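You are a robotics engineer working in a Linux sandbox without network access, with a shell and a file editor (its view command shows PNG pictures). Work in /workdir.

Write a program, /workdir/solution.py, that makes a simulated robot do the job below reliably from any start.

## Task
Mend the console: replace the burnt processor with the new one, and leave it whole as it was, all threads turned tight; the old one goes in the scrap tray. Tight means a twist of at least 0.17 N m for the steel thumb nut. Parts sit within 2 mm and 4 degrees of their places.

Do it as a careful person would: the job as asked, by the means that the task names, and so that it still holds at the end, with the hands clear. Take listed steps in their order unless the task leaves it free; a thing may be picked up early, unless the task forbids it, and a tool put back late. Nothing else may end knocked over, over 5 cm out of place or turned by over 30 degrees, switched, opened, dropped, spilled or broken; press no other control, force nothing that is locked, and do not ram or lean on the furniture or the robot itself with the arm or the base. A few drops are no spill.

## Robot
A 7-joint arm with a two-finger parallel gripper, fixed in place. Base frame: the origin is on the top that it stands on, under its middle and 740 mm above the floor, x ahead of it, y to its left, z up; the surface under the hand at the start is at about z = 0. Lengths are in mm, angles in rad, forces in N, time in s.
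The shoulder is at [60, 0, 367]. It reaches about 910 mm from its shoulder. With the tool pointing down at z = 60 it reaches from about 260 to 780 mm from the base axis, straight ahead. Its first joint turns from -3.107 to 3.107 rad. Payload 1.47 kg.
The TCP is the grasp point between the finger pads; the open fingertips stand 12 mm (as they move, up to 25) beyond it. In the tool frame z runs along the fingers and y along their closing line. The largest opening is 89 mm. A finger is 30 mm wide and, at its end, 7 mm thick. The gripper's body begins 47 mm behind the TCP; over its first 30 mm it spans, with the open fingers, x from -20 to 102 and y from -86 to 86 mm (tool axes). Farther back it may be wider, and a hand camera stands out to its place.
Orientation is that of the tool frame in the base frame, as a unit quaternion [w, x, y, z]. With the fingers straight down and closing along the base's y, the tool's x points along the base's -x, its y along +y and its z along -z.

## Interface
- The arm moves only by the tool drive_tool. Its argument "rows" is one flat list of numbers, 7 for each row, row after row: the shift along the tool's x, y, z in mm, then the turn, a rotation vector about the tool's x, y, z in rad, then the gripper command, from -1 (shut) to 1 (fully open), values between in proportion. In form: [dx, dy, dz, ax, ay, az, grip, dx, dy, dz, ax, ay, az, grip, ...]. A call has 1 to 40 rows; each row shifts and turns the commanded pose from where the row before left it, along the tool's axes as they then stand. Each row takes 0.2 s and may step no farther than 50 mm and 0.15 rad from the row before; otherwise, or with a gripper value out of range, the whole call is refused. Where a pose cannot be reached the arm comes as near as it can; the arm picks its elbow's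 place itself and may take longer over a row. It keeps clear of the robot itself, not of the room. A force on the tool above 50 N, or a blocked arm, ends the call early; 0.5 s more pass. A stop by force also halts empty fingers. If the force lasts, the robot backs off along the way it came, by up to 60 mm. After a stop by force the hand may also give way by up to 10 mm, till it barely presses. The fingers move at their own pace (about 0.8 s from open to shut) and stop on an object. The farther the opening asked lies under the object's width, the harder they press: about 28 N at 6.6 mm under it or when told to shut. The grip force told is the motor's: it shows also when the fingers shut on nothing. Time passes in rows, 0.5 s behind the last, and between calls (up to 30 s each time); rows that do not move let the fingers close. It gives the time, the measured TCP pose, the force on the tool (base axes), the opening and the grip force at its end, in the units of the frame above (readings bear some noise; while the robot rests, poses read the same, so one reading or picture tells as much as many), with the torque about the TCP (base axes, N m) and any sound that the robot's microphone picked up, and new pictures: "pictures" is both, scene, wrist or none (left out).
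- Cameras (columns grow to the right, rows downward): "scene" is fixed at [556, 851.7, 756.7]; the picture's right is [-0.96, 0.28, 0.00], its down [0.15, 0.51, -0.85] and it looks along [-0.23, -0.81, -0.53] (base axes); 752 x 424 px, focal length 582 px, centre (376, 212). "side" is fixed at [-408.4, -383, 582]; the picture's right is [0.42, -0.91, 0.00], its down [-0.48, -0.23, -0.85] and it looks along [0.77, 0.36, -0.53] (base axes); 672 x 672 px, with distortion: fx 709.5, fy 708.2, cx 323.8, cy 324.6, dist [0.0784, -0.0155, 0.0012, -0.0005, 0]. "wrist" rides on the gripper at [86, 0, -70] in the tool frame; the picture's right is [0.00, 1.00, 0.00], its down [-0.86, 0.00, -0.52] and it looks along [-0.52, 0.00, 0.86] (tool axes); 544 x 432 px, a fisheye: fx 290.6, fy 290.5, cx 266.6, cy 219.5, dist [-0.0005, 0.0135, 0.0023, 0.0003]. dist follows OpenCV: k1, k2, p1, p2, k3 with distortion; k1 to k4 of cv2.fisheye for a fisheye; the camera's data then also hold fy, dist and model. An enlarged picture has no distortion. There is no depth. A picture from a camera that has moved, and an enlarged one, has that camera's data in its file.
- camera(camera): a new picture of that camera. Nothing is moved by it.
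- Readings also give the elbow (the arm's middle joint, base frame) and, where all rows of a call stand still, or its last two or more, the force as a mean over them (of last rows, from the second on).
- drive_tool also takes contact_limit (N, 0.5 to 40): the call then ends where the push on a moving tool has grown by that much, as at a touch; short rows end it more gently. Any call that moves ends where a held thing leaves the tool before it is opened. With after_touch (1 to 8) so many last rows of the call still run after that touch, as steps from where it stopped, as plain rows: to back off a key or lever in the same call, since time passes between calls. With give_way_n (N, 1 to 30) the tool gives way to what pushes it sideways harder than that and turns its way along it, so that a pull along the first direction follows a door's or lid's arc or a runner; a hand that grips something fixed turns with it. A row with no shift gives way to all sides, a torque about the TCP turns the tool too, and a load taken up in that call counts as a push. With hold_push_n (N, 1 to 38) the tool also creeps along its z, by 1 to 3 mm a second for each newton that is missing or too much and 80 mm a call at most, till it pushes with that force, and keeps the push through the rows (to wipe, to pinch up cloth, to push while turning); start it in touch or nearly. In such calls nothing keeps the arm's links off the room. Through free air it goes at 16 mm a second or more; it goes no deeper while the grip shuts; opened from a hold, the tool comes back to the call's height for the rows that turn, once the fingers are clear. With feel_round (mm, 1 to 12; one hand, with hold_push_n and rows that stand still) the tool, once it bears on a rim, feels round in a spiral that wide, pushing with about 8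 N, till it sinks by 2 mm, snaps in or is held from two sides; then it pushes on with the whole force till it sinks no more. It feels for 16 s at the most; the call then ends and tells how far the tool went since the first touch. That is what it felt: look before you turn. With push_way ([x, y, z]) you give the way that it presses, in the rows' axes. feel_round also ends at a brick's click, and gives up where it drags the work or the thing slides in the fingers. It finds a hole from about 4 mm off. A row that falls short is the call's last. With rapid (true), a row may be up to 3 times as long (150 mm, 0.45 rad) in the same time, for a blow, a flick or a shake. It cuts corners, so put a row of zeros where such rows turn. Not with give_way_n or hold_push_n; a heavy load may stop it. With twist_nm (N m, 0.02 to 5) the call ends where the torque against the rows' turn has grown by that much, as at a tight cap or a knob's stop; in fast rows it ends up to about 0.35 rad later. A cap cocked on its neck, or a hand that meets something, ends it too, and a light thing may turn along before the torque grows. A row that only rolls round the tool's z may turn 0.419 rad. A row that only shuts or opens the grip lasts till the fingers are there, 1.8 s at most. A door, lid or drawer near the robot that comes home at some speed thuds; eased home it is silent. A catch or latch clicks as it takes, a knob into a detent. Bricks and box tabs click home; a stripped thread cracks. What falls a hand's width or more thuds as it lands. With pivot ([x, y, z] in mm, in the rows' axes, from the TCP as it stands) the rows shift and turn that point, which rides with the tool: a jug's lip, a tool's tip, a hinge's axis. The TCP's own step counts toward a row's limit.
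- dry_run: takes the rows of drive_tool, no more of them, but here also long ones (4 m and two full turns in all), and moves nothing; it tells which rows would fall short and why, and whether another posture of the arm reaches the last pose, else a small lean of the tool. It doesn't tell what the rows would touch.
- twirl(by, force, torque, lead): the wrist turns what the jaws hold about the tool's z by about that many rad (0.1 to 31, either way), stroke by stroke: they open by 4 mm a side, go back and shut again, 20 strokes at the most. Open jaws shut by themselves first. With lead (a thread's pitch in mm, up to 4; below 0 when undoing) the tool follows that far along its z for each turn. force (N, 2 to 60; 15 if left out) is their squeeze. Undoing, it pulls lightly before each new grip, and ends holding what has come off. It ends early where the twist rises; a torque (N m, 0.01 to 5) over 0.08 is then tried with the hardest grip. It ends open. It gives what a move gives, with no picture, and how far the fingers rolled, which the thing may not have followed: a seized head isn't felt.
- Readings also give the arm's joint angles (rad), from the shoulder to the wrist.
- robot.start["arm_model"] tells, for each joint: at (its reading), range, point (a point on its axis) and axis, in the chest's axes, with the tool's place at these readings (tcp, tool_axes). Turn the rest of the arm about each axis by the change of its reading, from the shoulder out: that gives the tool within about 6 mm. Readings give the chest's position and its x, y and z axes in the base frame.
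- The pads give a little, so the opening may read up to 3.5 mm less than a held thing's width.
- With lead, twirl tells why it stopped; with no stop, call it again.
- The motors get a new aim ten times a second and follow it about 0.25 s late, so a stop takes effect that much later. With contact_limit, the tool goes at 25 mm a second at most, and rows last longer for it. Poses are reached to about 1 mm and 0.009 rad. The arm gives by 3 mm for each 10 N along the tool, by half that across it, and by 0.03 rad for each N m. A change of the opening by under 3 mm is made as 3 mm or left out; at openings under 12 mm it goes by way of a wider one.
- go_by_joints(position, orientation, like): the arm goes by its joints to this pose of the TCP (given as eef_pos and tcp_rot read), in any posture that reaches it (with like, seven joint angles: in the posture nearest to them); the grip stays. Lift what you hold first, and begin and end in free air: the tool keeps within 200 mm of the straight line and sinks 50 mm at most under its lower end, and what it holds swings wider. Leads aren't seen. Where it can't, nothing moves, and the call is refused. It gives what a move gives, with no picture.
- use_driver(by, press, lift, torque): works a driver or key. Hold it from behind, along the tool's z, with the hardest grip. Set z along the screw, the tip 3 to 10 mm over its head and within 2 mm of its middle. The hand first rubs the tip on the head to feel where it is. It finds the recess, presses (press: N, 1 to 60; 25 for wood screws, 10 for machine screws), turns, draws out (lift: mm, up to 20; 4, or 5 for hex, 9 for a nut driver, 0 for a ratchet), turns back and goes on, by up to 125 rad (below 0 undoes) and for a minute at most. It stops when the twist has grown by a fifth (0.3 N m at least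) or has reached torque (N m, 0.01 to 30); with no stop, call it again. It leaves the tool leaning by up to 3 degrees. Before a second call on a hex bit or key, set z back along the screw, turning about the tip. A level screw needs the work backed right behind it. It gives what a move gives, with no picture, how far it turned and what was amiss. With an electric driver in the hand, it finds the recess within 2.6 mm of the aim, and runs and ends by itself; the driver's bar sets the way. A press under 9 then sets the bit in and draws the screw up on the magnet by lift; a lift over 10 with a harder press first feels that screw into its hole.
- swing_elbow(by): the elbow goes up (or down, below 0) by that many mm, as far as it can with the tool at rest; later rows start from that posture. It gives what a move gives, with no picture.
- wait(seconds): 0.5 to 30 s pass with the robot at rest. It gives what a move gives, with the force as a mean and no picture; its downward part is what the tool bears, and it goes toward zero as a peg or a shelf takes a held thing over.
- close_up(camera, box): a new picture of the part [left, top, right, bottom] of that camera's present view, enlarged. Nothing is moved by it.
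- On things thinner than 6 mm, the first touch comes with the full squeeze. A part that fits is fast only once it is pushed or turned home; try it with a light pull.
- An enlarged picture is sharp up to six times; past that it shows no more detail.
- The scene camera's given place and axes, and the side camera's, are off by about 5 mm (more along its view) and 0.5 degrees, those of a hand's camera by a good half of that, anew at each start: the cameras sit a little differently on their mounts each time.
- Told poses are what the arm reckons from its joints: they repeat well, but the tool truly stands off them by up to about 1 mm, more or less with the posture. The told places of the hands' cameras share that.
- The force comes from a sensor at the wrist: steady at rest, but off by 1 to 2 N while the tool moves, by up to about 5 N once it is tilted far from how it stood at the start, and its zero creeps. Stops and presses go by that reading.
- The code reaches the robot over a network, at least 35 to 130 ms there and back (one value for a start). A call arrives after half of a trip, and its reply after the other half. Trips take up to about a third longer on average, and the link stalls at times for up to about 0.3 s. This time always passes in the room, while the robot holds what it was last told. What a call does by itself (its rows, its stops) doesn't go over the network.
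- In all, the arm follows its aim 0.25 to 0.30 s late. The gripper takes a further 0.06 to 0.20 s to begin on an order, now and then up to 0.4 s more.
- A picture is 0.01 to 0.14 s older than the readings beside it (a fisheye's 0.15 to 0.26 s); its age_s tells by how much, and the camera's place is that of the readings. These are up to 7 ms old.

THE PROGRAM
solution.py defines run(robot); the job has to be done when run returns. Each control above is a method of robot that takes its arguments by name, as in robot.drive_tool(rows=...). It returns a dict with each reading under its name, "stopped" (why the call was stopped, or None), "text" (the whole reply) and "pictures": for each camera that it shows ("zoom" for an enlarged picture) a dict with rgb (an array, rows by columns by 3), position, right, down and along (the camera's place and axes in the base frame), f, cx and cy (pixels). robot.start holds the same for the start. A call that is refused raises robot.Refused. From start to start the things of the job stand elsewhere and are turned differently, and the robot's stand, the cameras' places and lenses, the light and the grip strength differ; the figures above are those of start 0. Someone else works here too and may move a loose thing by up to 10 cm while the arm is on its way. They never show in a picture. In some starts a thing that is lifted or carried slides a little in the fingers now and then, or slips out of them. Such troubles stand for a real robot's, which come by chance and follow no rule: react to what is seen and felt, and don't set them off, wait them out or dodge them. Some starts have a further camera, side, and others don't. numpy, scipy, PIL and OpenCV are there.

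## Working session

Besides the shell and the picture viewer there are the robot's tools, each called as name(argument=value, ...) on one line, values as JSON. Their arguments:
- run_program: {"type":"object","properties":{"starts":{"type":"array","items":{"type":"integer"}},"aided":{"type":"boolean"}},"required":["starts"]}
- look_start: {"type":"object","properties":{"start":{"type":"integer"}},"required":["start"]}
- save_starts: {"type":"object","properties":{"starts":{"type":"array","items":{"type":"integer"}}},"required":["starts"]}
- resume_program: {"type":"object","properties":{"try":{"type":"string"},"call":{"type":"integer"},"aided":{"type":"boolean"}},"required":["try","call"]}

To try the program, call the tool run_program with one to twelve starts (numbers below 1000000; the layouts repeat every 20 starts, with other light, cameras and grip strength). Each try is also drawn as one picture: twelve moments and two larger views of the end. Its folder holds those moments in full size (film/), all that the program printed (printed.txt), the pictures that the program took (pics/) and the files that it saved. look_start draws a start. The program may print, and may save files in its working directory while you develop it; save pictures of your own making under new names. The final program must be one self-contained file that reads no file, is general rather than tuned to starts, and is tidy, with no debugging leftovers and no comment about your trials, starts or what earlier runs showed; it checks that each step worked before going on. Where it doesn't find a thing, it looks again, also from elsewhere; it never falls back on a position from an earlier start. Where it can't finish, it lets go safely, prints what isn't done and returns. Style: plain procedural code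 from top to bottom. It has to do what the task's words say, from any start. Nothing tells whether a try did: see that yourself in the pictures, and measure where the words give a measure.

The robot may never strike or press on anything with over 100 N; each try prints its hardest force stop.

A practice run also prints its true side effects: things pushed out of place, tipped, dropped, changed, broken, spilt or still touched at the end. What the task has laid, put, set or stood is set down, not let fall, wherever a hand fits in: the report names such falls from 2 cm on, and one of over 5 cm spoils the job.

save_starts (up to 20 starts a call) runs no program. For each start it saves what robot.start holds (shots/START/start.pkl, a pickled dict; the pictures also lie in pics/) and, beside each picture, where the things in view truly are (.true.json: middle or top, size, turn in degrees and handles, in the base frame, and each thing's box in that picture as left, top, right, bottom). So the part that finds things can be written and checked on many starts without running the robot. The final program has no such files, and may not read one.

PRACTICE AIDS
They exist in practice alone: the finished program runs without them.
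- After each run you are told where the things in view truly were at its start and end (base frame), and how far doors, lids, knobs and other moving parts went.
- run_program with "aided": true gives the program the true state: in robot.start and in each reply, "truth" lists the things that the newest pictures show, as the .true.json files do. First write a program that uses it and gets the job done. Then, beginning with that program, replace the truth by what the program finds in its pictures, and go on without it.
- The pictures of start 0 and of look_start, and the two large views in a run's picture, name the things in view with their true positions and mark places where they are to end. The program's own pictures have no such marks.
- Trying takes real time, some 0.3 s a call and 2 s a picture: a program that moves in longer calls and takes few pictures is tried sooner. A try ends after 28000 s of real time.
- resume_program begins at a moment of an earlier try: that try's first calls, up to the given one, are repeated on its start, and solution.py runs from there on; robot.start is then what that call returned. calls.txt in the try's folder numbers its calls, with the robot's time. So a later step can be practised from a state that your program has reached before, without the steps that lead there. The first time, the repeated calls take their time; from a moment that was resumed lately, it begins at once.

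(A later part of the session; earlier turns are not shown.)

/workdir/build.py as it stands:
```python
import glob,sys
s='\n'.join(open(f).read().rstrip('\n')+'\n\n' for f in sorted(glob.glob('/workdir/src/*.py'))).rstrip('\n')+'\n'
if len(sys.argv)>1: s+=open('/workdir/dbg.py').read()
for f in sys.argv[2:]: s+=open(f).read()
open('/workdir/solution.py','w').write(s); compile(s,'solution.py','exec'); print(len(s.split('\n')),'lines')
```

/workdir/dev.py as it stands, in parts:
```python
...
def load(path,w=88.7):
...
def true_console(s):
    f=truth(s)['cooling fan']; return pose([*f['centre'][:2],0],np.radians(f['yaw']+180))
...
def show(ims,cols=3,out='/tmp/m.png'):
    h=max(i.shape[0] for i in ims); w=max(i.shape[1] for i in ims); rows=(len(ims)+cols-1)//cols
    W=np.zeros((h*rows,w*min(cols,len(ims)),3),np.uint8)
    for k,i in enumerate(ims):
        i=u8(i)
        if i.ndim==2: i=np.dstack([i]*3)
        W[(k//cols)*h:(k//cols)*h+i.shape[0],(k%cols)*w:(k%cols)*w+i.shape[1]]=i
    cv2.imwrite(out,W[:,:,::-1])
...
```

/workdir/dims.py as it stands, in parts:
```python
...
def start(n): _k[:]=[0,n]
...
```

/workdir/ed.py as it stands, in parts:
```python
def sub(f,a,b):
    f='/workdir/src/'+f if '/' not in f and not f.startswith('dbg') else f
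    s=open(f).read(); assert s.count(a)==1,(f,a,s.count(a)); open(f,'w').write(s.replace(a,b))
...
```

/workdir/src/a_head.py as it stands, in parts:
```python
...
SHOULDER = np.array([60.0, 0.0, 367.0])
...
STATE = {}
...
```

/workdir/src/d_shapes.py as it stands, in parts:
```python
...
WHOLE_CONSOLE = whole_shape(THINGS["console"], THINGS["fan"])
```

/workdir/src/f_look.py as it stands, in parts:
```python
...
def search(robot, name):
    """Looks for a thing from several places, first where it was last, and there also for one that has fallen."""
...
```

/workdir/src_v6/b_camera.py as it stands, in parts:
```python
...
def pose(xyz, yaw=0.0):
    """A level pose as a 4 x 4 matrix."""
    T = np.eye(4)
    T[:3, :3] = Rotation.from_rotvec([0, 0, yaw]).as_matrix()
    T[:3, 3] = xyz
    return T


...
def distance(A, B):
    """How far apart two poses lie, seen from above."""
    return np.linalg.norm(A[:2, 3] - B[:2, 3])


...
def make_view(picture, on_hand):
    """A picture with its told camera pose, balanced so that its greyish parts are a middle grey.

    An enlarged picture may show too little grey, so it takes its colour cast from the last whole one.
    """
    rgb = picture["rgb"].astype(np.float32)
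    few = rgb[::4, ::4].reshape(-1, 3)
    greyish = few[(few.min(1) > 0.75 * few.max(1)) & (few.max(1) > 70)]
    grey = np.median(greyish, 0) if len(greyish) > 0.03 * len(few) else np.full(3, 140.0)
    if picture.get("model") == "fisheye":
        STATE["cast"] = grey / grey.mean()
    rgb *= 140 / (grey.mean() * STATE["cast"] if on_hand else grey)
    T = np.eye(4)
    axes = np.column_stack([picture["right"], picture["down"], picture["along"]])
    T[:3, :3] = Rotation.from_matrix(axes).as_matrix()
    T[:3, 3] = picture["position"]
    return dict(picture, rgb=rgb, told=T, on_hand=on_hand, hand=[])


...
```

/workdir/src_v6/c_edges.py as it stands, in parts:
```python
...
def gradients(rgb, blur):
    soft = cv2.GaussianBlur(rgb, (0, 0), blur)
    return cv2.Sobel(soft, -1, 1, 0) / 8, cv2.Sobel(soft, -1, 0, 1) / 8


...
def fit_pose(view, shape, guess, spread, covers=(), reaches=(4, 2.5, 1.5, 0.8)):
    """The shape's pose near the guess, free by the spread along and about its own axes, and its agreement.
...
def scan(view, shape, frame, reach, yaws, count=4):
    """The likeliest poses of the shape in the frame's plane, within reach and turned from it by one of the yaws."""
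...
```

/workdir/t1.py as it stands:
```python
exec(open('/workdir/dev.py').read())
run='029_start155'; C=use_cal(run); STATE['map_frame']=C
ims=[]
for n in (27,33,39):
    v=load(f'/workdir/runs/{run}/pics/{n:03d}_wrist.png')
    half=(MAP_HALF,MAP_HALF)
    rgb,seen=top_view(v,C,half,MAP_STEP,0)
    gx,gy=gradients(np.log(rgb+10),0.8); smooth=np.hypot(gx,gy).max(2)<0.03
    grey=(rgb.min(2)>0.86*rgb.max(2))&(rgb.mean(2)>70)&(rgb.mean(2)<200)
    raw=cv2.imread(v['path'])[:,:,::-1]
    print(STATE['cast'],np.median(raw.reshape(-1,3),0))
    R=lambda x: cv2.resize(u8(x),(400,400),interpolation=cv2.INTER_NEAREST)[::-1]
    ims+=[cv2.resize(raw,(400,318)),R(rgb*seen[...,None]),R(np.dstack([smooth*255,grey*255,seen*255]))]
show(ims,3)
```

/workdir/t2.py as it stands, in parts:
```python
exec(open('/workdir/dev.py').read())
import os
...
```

save_starts(starts=[1000,1001,1002,1003,1004,1005,1006,1007,1008,1009,1010,1011,1012,1013,1014,1015,1016,1017,1018,1019])

```text
shots/1000: start.pkl, pics/000_scene.true.json, pics/000_wrist.true.json, pics/000_side.true.json
shots/1001: start.pkl, pics/000_scene.true.json, pics/000_wrist.true.json, pics/000_side.true.json
shots/1002: start.pkl, pics/000_scene.true.json, pics/000_wrist.true.json, pics/000_side.true.json
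shots/1003: start.pkl, pics/000_scene.true.json, pics/000_wrist.true.json, pics/000_side.true.json
shots/1004: start.pkl, pics/000_scene.true.json, pics/000_wrist.true.json, pics/000_side.true.json
shots/1005: start.pkl, pics/000_scene.true.json, pics/000_wrist.true.json, pics/000_side.true.json
shots/1006: start.pkl, pics/000_scene.true.json, pics/000_wrist.true.json, pics/000_side.true.json
shots/1007: start.pkl, pics/000_scene.true.json, pics/000_wrist.true.json, pics/000_side.true.json
shots/1008: start.pkl, pics/000_scene.true.json, pics/000_wrist.true.json, pics/000_side.true.json
shots/1009: start.pkl, pics/000_scene.true.json, pics/000_wrist.true.json, pics/000_side.true.json
shots/1010: start.pkl, pics/000_scene.true.json, pics/000_wrist.true.json, pics/000_side.true.json
shots/1011: start.pkl, pics/000_scene.true.json, pics/000_wrist.true.json, pics/000_side.true.json
shots/1012: start.pkl, pics/000_scene.true.json, pics/000_wrist.true.json, pics/000_side.true.json
shots/1013: start.pkl, pics/000_scene.true.json, pics/000_wrist.true.json, pics/000_side.true.json
shots/1014: start.pkl, pics/000_scene.true.json, pics/000_wrist.true.json, pics/000_side.true.json
shots/1015: start.pkl, pics/000_scene.true.json, pics/000_wrist.true.json, pics/000_side.true.json
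shots/1016: start.pkl, pics/000_scene.true.json, pics/000_wrist.true.json, pics/000_side.true.json
shots/1017: start.pkl, pics/000_scene.true.json, pics/000_wrist.true.json, pics/000_side.true.json
shots/1018: start.pkl, pics/000_scene.true.json, pics/000_wrist.true.json, pics/000_side.true.json
shots/1019: start.pkl, pics/000_scene.true.json, pics/000_wrist.true.json, pics/000_side.true.json
```

save_starts(starts=[1020,1021,1022,1023,1024,1025,1026,1027,1028,1029,1030,1031,1032,1033,1034,1035,1036,1037,1038,1039])

```text
shots/1020: start.pkl, pics/000_scene.true.json, pics/000_wrist.true.json, pics/000_side.true.json
shots/1021: start.pkl, pics/000_scene.true.json, pics/000_wrist.true.json, pics/000_side.true.json
shots/1022: start.pkl, pics/000_scene.true.json, pics/000_wrist.true.json, pics/000_side.true.json
shots/1023: start.pkl, pics/000_scene.true.json, pics/000_wrist.true.json, pics/000_side.true.json
shots/1024: start.pkl, pics/000_scene.true.json, pics/000_wrist.true.json, pics/000_side.true.json
shots/1025: start.pkl, pics/000_scene.true.json, pics/000_wrist.true.json, pics/000_side.true.json
shots/1026: start.pkl, pics/000_scene.true.json, pics/000_wrist.true.json, pics/000_side.true.json
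shots/1027: start.pkl, pics/000_scene.true.json, pics/000_wrist.true.json, pics/000_side.true.json
shots/1028: start.pkl, pics/000_scene.true.json, pics/000_wrist.true.json, pics/000_side.true.json
shots/1029: start.pkl, pics/000_scene.true.json, pics/000_wrist.true.json, pics/000_side.true.json
shots/1030: start.pkl, pics/000_scene.true.json, pics/000_wrist.true.json, pics/000_side.true.json
shots/1031: start.pkl, pics/000_scene.true.json, pics/000_wrist.true.json, pics/000_side.true.json
shots/1032: start.pkl, pics/000_scene.true.json, pics/000_wrist.true.json, pics/000_side.true.json
shots/1033: start.pkl, pics/000_scene.true.json, pics/000_wrist.true.json, pics/000_side.true.json
shots/1034: start.pkl, pics/000_scene.true.json, pics/000_wrist.true.json, pics/000_side.true.json
shots/1035: start.pkl, pics/000_scene.true.json, pics/000_wrist.true.json, pics/000_side.true.json
shots/1036: start.pkl, pics/000_scene.true.json, pics/000_wrist.true.json, pics/000_side.true.json
shots/1037: start.pkl, pics/000_scene.true.json, pics/000_wrist.true.json, pics/000_side.true.json
shots/1038: start.pkl, pics/000_scene.true.json, pics/000_wrist.true.json, pics/000_side.true.json
shots/1039: start.pkl, pics/000_scene.true.json, pics/000_wrist.true.json, pics/000_side.true.json
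```

save_starts(starts=[1040,1041,1042,1043,1044,1045,1046,1047,1048,1049,1050,1051,1052,1053,1054,1055,1056,1057,1058,1059])

```text
shots/1040: start.pkl, pics/000_scene.true.json, pics/000_wrist.true.json, pics/000_side.true.json
shots/1041: start.pkl, pics/000_scene.true.json, pics/000_wrist.true.json, pics/000_side.true.json
shots/1042: start.pkl, pics/000_scene.true.json, pics/000_wrist.true.json, pics/000_side.true.json
shots/1043: start.pkl, pics/000_scene.true.json, pics/000_wrist.true.json, pics/000_side.true.json
shots/1044: start.pkl, pics/000_scene.true.json, pics/000_wrist.true.json, pics/000_side.true.json
shots/1045: start.pkl, pics/000_scene.true.json, pics/000_wrist.true.json, pics/000_side.true.json
shots/1046: start.pkl, pics/000_scene.true.json, pics/000_wrist.true.json, pics/000_side.true.json
shots/1047: start.pkl, pics/000_scene.true.json, pics/000_wrist.true.json, pics/000_side.true.json
shots/1048: start.pkl, pics/000_scene.true.json, pics/000_wrist.true.json, pics/000_side.true.json
shots/1049: start.pkl, pics/000_scene.true.json, pics/000_wrist.true.json, pics/000_side.true.json
shots/1050: start.pkl, pics/000_scene.true.json, pics/000_wrist.true.json, pics/000_side.true.json
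shots/1051: start.pkl, pics/000_scene.true.json, pics/000_wrist.true.json, pics/000_side.true.json
shots/1052: start.pkl, pics/000_scene.true.json, pics/000_wrist.true.json, pics/000_side.true.json
shots/1053: start.pkl, pics/000_scene.true.json, pics/000_wrist.true.json, pics/000_side.true.json
shots/1054: start.pkl, pics/000_scene.true.json, pics/000_wrist.true.json, pics/000_side.true.json
shots/1055: start.pkl, pics/000_scene.true.json, pics/000_wrist.true.json, pics/000_side.true.json
shots/1056: start.pkl, pics/000_scene.true.json, pics/000_wrist.true.json, pics/000_side.true.json
shots/1057: start.pkl, pics/000_scene.true.json, pics/000_wrist.true.json, pics/000_side.true.json
shots/1058: start.pkl, pics/000_scene.true.json, pics/000_wrist.true.json, pics/000_side.true.json
shots/1059: start.pkl, pics/000_scene.true.json, pics/000_wrist.true.json, pics/000_side.true.json
```

save_starts(starts=[1060,1061,1062,1063,1064,1065,1066,1067,1068,1069,1070,1071,1072,1073,1074,1075,1076,1077,1078,1079])

```text
shots/1060: start.pkl, pics/000_scene.true.json, pics/000_wrist.true.json, pics/000_side.true.json
shots/1061: start.pkl, pics/000_scene.true.json, pics/000_wrist.true.json, pics/000_side.true.json
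shots/1062: start.pkl, pics/000_scene.true.json, pics/000_wrist.true.json, pics/000_side.true.json
shots/1063: start.pkl, pics/000_scene.true.json, pics/000_wrist.true.json, pics/000_side.true.json
shots/1064: start.pkl, pics/000_scene.true.json, pics/000_wrist.true.json, pics/000_side.true.json
shots/1065: start.pkl, pics/000_scene.true.json, pics/000_wrist.true.json, pics/000_side.true.json
shots/1066: start.pkl, pics/000_scene.true.json, pics/000_wrist.true.json, pics/000_side.true.json
shots/1067: start.pkl, pics/000_scene.true.json, pics/000_wrist.true.json, pics/000_side.true.json
shots/1068: start.pkl, pics/000_scene.true.json, pics/000_wrist.true.json, pics/000_side.true.json
shots/1069: start.pkl, pics/000_scene.true.json, pics/000_wrist.true.json, pics/000_side.true.json
shots/1070: start.pkl, pics/000_scene.true.json, pics/000_wrist.true.json, pics/000_side.true.json
shots/1071: start.pkl, pics/000_scene.true.json, pics/000_wrist.true.json, pics/000_side.true.json
shots/1072: start.pkl, pics/000_scene.true.json, pics/000_wrist.true.json, pics/000_side.true.json
shots/1073: start.pkl, pics/000_scene.true.json, pics/000_wrist.true.json, pics/000_side.true.json
shots/1074: start.pkl, pics/000_scene.true.json, pics/000_wrist.true.json, pics/000_side.true.json
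shots/1075: start.pkl, pics/000_scene.true.json, pics/000_wrist.true.json, pics/000_side.true.json
shots/1076: start.pkl, pics/000_scene.true.json, pics/000_wrist.true.json, pics/000_side.true.json
shots/1077: start.pkl, pics/000_scene.true.json, pics/000_wrist.true.json, pics/000_side.true.json
shots/1078: start.pkl, pics/000_scene.true.json, pics/000_wrist.true.json, pics/000_side.true.json
shots/1079: start.pkl, pics/000_scene.true.json, pics/000_wrist.true.json, pics/000_side.true.json
```

save_starts(starts=[1080,1081,1082,1083,1084,1085,1086,1087,1088,1089,1090,1091,1092,1093,1094,1095,1096,1097,1098,1099])

```text
shots/1080: start.pkl, pics/000_scene.true.json, pics/000_wrist.true.json, pics/000_side.true.json
shots/1081: start.pkl, pics/000_scene.true.json, pics/000_wrist.true.json, pics/000_side.true.json
shots/1082: start.pkl, pics/000_scene.true.json, pics/000_wrist.true.json, pics/000_side.true.json
shots/1083: start.pkl, pics/000_scene.true.json, pics/000_wrist.true.json, pics/000_side.true.json
shots/1084: start.pkl, pics/000_scene.true.json, pics/000_wrist.true.json, pics/000_side.true.json
shots/1085: start.pkl, pics/000_scene.true.json, pics/000_wrist.true.json, pics/000_side.true.json
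shots/1086: start.pkl, pics/000_scene.true.json, pics/000_wrist.true.json, pics/000_side.true.json
shots/1087: start.pkl, pics/000_scene.true.json, pics/000_wrist.true.json, pics/000_side.true.json
shots/1088: start.pkl, pics/000_scene.true.json, pics/000_wrist.true.json, pics/000_side.true.json
shots/1089: start.pkl, pics/000_scene.true.json, pics/000_wrist.true.json, pics/000_side.true.json
shots/1090: start.pkl, pics/000_scene.true.json, pics/000_wrist.true.json, pics/000_side.true.json
shots/1091: start.pkl, pics/000_scene.true.json, pics/000_wrist.true.json, pics/000_side.true.json
shots/1092: start.pkl, pics/000_scene.true.json, pics/000_wrist.true.json, pics/000_side.true.json
shots/1093: start.pkl, pics/000_scene.true.json, pics/000_wrist.true.json, pics/000_side.true.json
shots/1094: start.pkl, pics/000_scene.true.json, pics/000_wrist.true.json, pics/000_side.true.json
shots/1095: start.pkl, pics/000_scene.true.json, pics/000_wrist.true.json, pics/000_side.true.json
shots/1096: start.pkl, pics/000_scene.true.json, pics/000_wrist.true.json, pics/000_side.true.json
shots/1097: start.pkl, pics/000_scene.true.json, pics/000_wrist.true.json, pics/000_side.true.json
shots/1098: start.pkl, pics/000_scene.true.json, pics/000_wrist.true.json, pics/000_side.true.json
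shots/1099: start.pkl, pics/000_scene.true.json, pics/000_wrist.true.json, pics/000_side.true.json
```

```bash
cd /workdir && cat > t3.py <<'EOF'
exec(open('/workdir/dev.py').read())
out=[]
fs=sorted(glob.glob('/workdir/shots/1???/pics/000_wrist.png'))+sorted(glob.glob('/workdir/runs/024*/pics/000_wrist.png'))
for f in fs:
    s=int(re.search(r'(?:start|shots/)(\d+)',f).group(1))
    raw=cv2.imread(f)[:,:,::-1].astype(np.float32)
    body=np.median(raw[405:428,200:340].reshape(-1,3),0)
    g=raw.mean(2); n=np.median(np.abs(g-cv2.medianBlur(g,5))[405:428,200:340])*1.48
    gr=np.hypot(*gradients(g,0.5)); gr2=np.hypot(*gradients(g,2.0)); m=gr2>np.percentile(gr2,98)
    out.append((s,body,body.min()/body.max(),n,gr[m].mean()/gr2[m].mean(),f))
def top(key,label,n=6):
    o=sorted(out,key=key); print(label,[(x[0],round(float(key(x)),2)) for x in o[:n]+o[len(o)//2:len(o)//2+1]+o[-n:]]); return o
a=top(lambda x:x[1][0]/x[1][2],'r/b'); top(lambda x:2*x[1][1]/(x[1][0]+x[1][2]),'g'); b=top(lambda x:x[1].mean(),'bright'); c=top(lambda x:x[3],'noise'); d=top(lambda x:x[4],'sharp')
ims=[]
for x in a[:3]+a[-3:]+b[:2]+b[-2:]+c[-2:]+d[:4]:
    im=cv2.resize(cv2.imread(x[5])[:,:,::-1],(340,270),interpolation=cv2.INTER_AREA).copy(); cv2.putText(im,str(x[0]),(5,20),0,.7,(255,0,0),2); ims.append(im)
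show(ims,4)
EOF
python3 t3.py
```

```text
r/b [(155, 0.7), (1088, 0.88), (1075, 0.92), (152, 0.92), (151, 0.93), (1044, 0.93), (154, 1.06), (156, 1.18), (1095, 1.19), (1032, 1.2), (1081, 1.26), (1090, 1.27), (1072, 1.34)]
g [(1010, 0.98), (162, 0.98), (1046, 0.98), (1016, 0.98), (1066, 0.98), (1074, 0.99), (1007, 1.02), (154, 1.05), (1077, 1.05), (1075, 1.06), (1095, 1.07), (1062, 1.08), (1087, 1.16)]
bright [(1016, 92.0), (155, 95.33), (1001, 97.67), (1086, 99.0), (1009, 100.67), (1074, 100.67), (1025, 130.0), (1019, 215.0), (1057, 215.0), (153, 215.67), (1062, 218.33), (1027, 219.67), (1013, 254.33)]
noise [(1009, 0.49), (1014, 0.49), (1024, 0.49), (1034, 0.49), (159, 0.49), (1008, 0.49), (1048, 1.48), (1075, 2.96), (1095, 2.96), (161, 2.96), (1030, 3.45), (1073, 3.45), (1061, 3.95)]
sharp [(1081, 1.42), (1086, 1.47), (1087, 1.48), (1072, 1.51), (1090, 1.51), (1007, 1.51), (1053, 1.69), (1071, 1.89), (1064, 1.9), (1080, 1.92), (1035, 1.93), (1085, 1.94), (1093, 1.98)]
```

View /tmp/m.png

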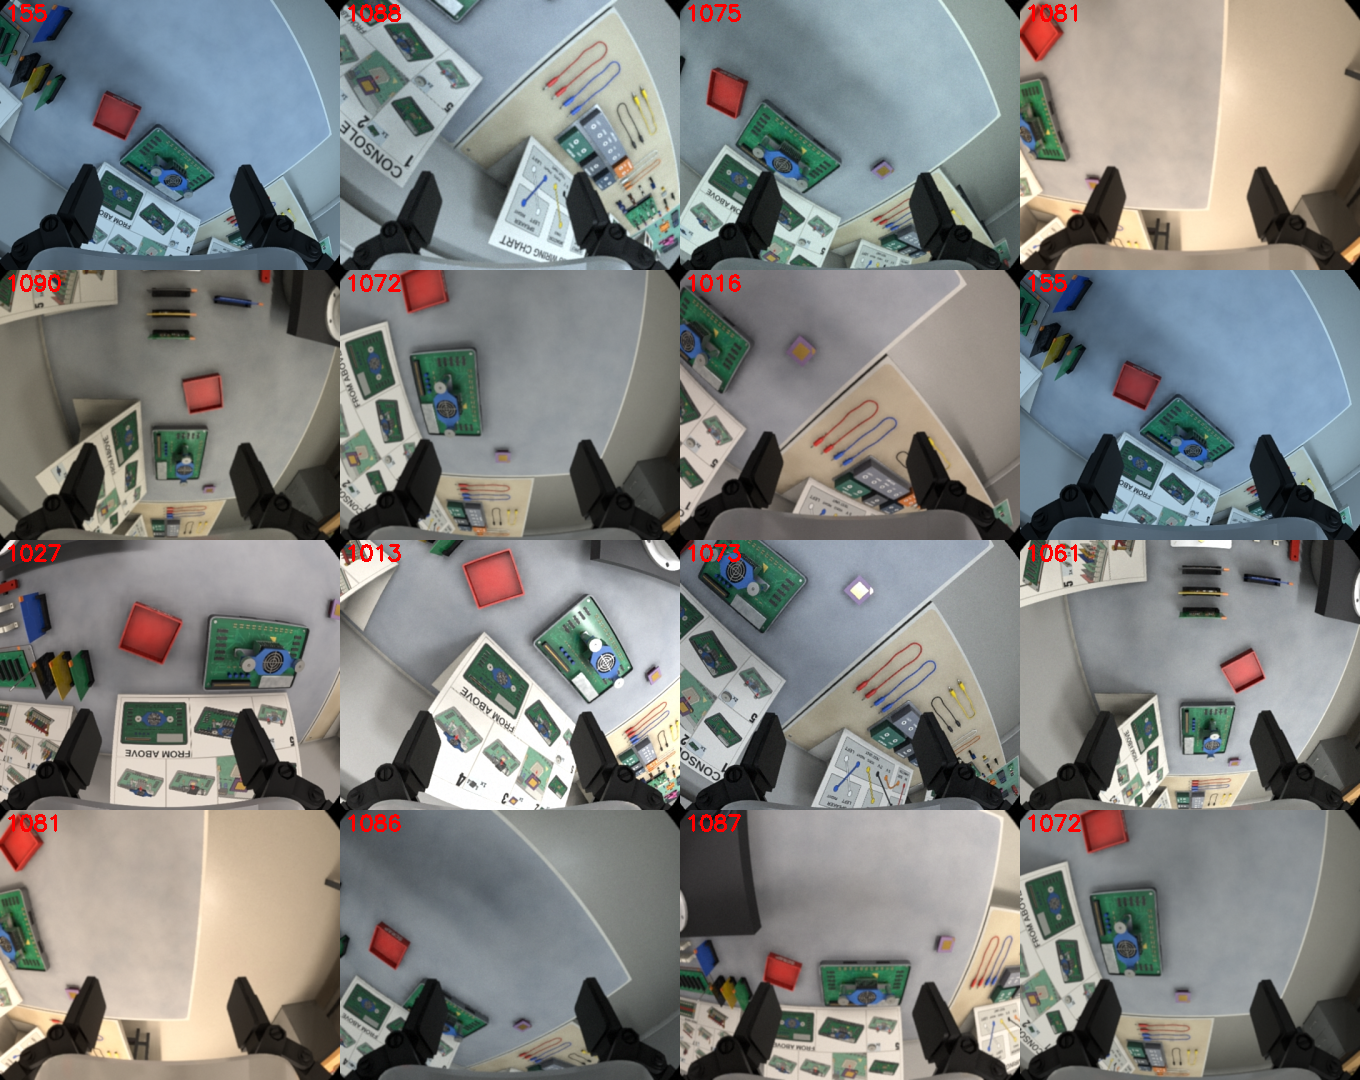

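```bash
cd /workdir && cat > e10.py <<'EOF'
import sys; sys.path.insert(0,'/workdir')
from ed import *
sub('b_camera.py','''    few = rgb[::4, ::4].reshape(-1, 3)
    greyish = few[(few.min(1) > 0.75 * few.max(1)) & (few.max(1) > 70)]
    grey = np.median(greyish, 0) if len(greyish) > 0.03 * len(few) else np.full(3, 140.0)
    if picture.get("model") == "fisheye":
        STATE["cast"] = grey / grey.mean()
''','''    enlarged = on_hand and picture.get("model") != "fisheye"
    few, grey = rgb[::4, ::4].reshape(-1, 3), 140 * (STATE["cast"] if enlarged else np.ones(3))
    for likeness in (0.75,) if enlarged else (0.55, 0.75):
        greyish = few[((few / grey).min(1) > likeness * (few / grey).max(1)) & (few.max(1) > 70)]
        grey = np.median(greyish, 0) if len(greyish) > 0.03 * len(few) else grey
    if on_hand and not enlarged:
        STATE["cast"] = grey / grey.mean()
''')
EOF
python3 e10.py && sed -n 42,62p src/b_camera.py && python3 t1.py && cat > t4.py <<'EOF'
exec(open('/workdir/dev.py').read())
cv2.setNumThreads(1)
t0=time.time()
for s in range(1000+int(sys.argv[1]),1100,2):
    st=pickle.load(open(f'/workdir/shots/{s}/start.pkl','rb')); C=true_console(s)
    views=[make_view(p,c=='wrist') for c,p in st['pictures'].items()]
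    fits=[(*fit_pose(v,WHOLE_CONSOLE,T,(8,8,5,.01,.01,.08),reaches=(8,5,3,2)),k) for k,v in enumerate(views) for T in scan(v,WHOLE_CONSOLE,pose([*SHOULDER[:2],0]),720,np.arange(0,2*np.pi,.1),3)]
    fits.sort(key=lambda f:-f[1])
    ok=[distance(f[0],C)<60 for f in fits]
    print(s,len(views),'OK' if ok[0] else 'second' if ok[1] else 'BAD',[(f[2],round(float(f[1]),2),int(distance(f[0],C))) for f in fits[:4]],f'{time.time()-t0:.0f}',flush=True)
EOF
(OMP_NUM_THREADS=1 timeout 540 python3 t4.py 0 > /tmp/a0.txt 2>&1 &  OMP_NUM_THREADS=1 timeout 540 python3 t4.py 1 > /tmp/a1.txt 2>&1; wait); cat /tmp/a0.txt /tmp/a1.txt | awk '{print $3}' | sort | uniq -c; grep -hv OK /tmp/a?.txt; tail -n2 /tmp/a0.txt
```

```text
def make_view(picture, on_hand):
    """A picture with its told camera pose, balanced so that its greyish parts are a middle grey.

    An enlarged picture may show too little grey, so it takes its colour cast from the last whole one.
    """
    rgb = picture["rgb"].astype(np.float32)
    enlarged = on_hand and picture.get("model") != "fisheye"
    few, grey = rgb[::4, ::4].reshape(-1, 3), 140 * (STATE["cast"] if enlarged else np.ones(3))
    for likeness in (0.75,) if enlarged else (0.55, 0.75):
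        greyish = few[((few / grey).min(1) > likeness * (few / grey).max(1)) & (few.max(1) > 70)]
        grey = np.median(greyish, 0) if len(greyish) > 0.03 * len(few) else grey
    if on_hand and not enlarged:
        STATE["cast"] = grey / grey.mean()
    rgb *= 140 / (grey.mean() * STATE["cast"] if on_hand else grey)
    T = np.eye(4)
    axes = np.column_stack([picture["right"], picture["down"], picture["along"]])
    T[:3, :3] = Rotation.from_matrix(axes).as_matrix()
    T[:3, 3] = picture["position"]
    return dict(picture, rgb=rgb, told=T, on_hand=on_hand, hand=[])

[0.8369099 1.0171674 1.1459228] [118. 146. 168.]
[0.8270677 1.0075188 1.1654135] [ 98. 120. 139.]
[0.82758623 1.0123153  1.1600986 ] [105. 128. 147.]
    100 OK
1096 3 OK [(1, 0.86, 3), (0, 0.86, 2), (2, 0.85, 14), (0, 0.56, 15)] 331
1098 3 OK [(2, 0.87, 2), (1, 0.85, 5), (0, 0.82, 2), (0, 0.59, 11)] 338
```

View /tmp/m.png

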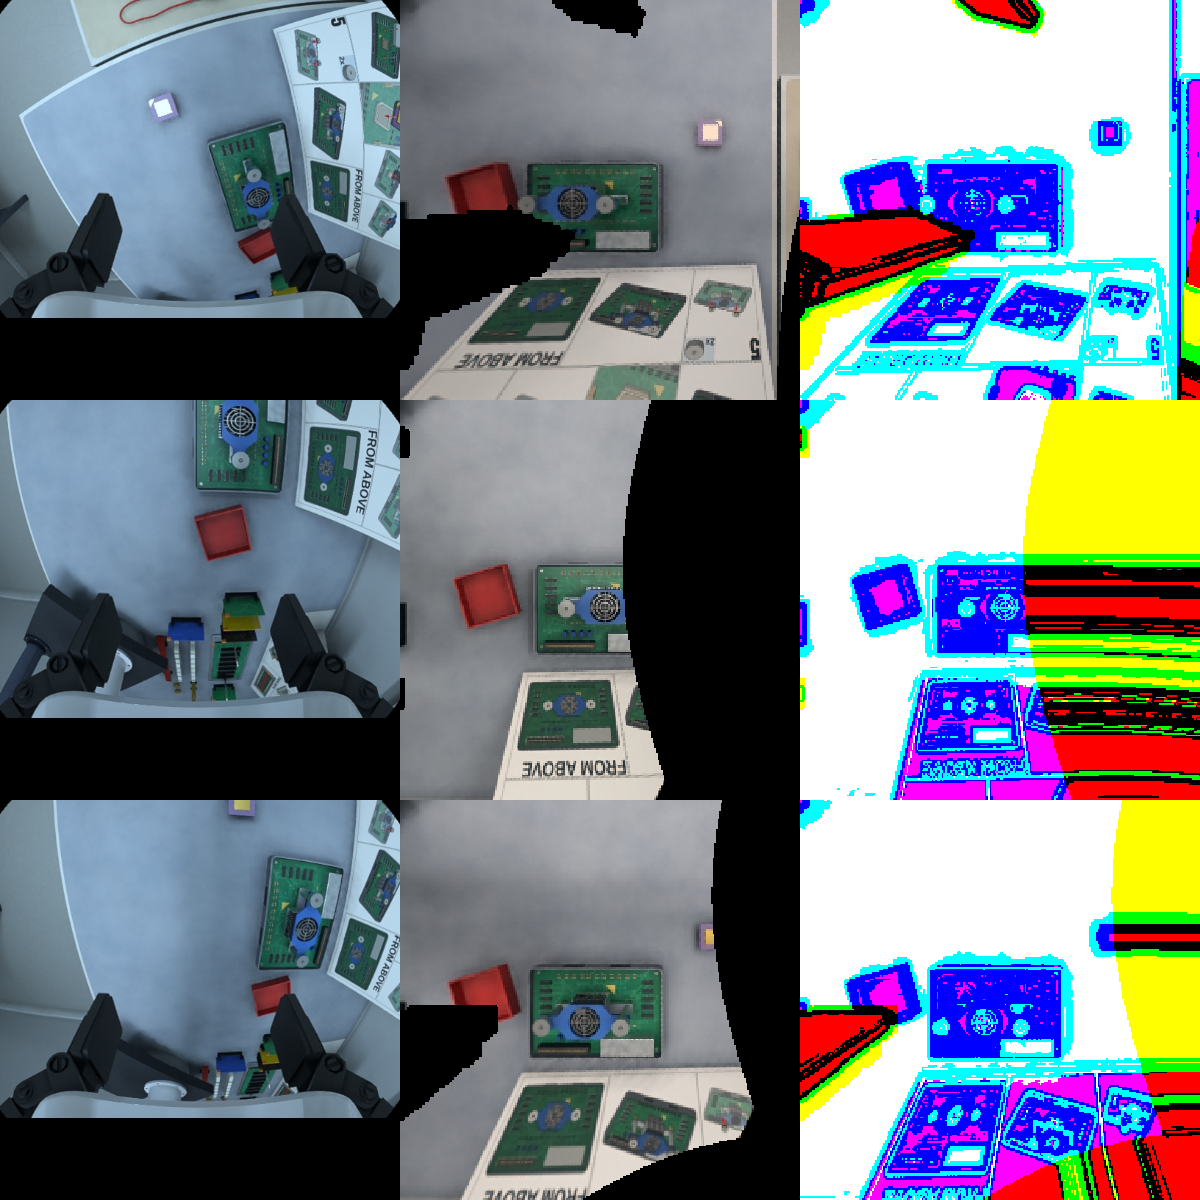

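```bash
cd /workdir
python3 build.py debug && python3 -c "import ast;ast.parse(open('solution.py').read())" && tail -c 300 solution.py
```

```text
1595 lines
ion: _log(_tb.format_exc()); print(_tb.format_exc()[-600:])
    import pickle; pickle.dump({k: v for k, v in STATE.items() if k != "lens"}, open("end.pkl", "wb"))
    if "bench" in STATE: cv2.imwrite("bench.png", STATE["bench"].astype(np.uint8)[::-1] * 255)
    print("t", _D["t"], "calls", _D["n"])
```

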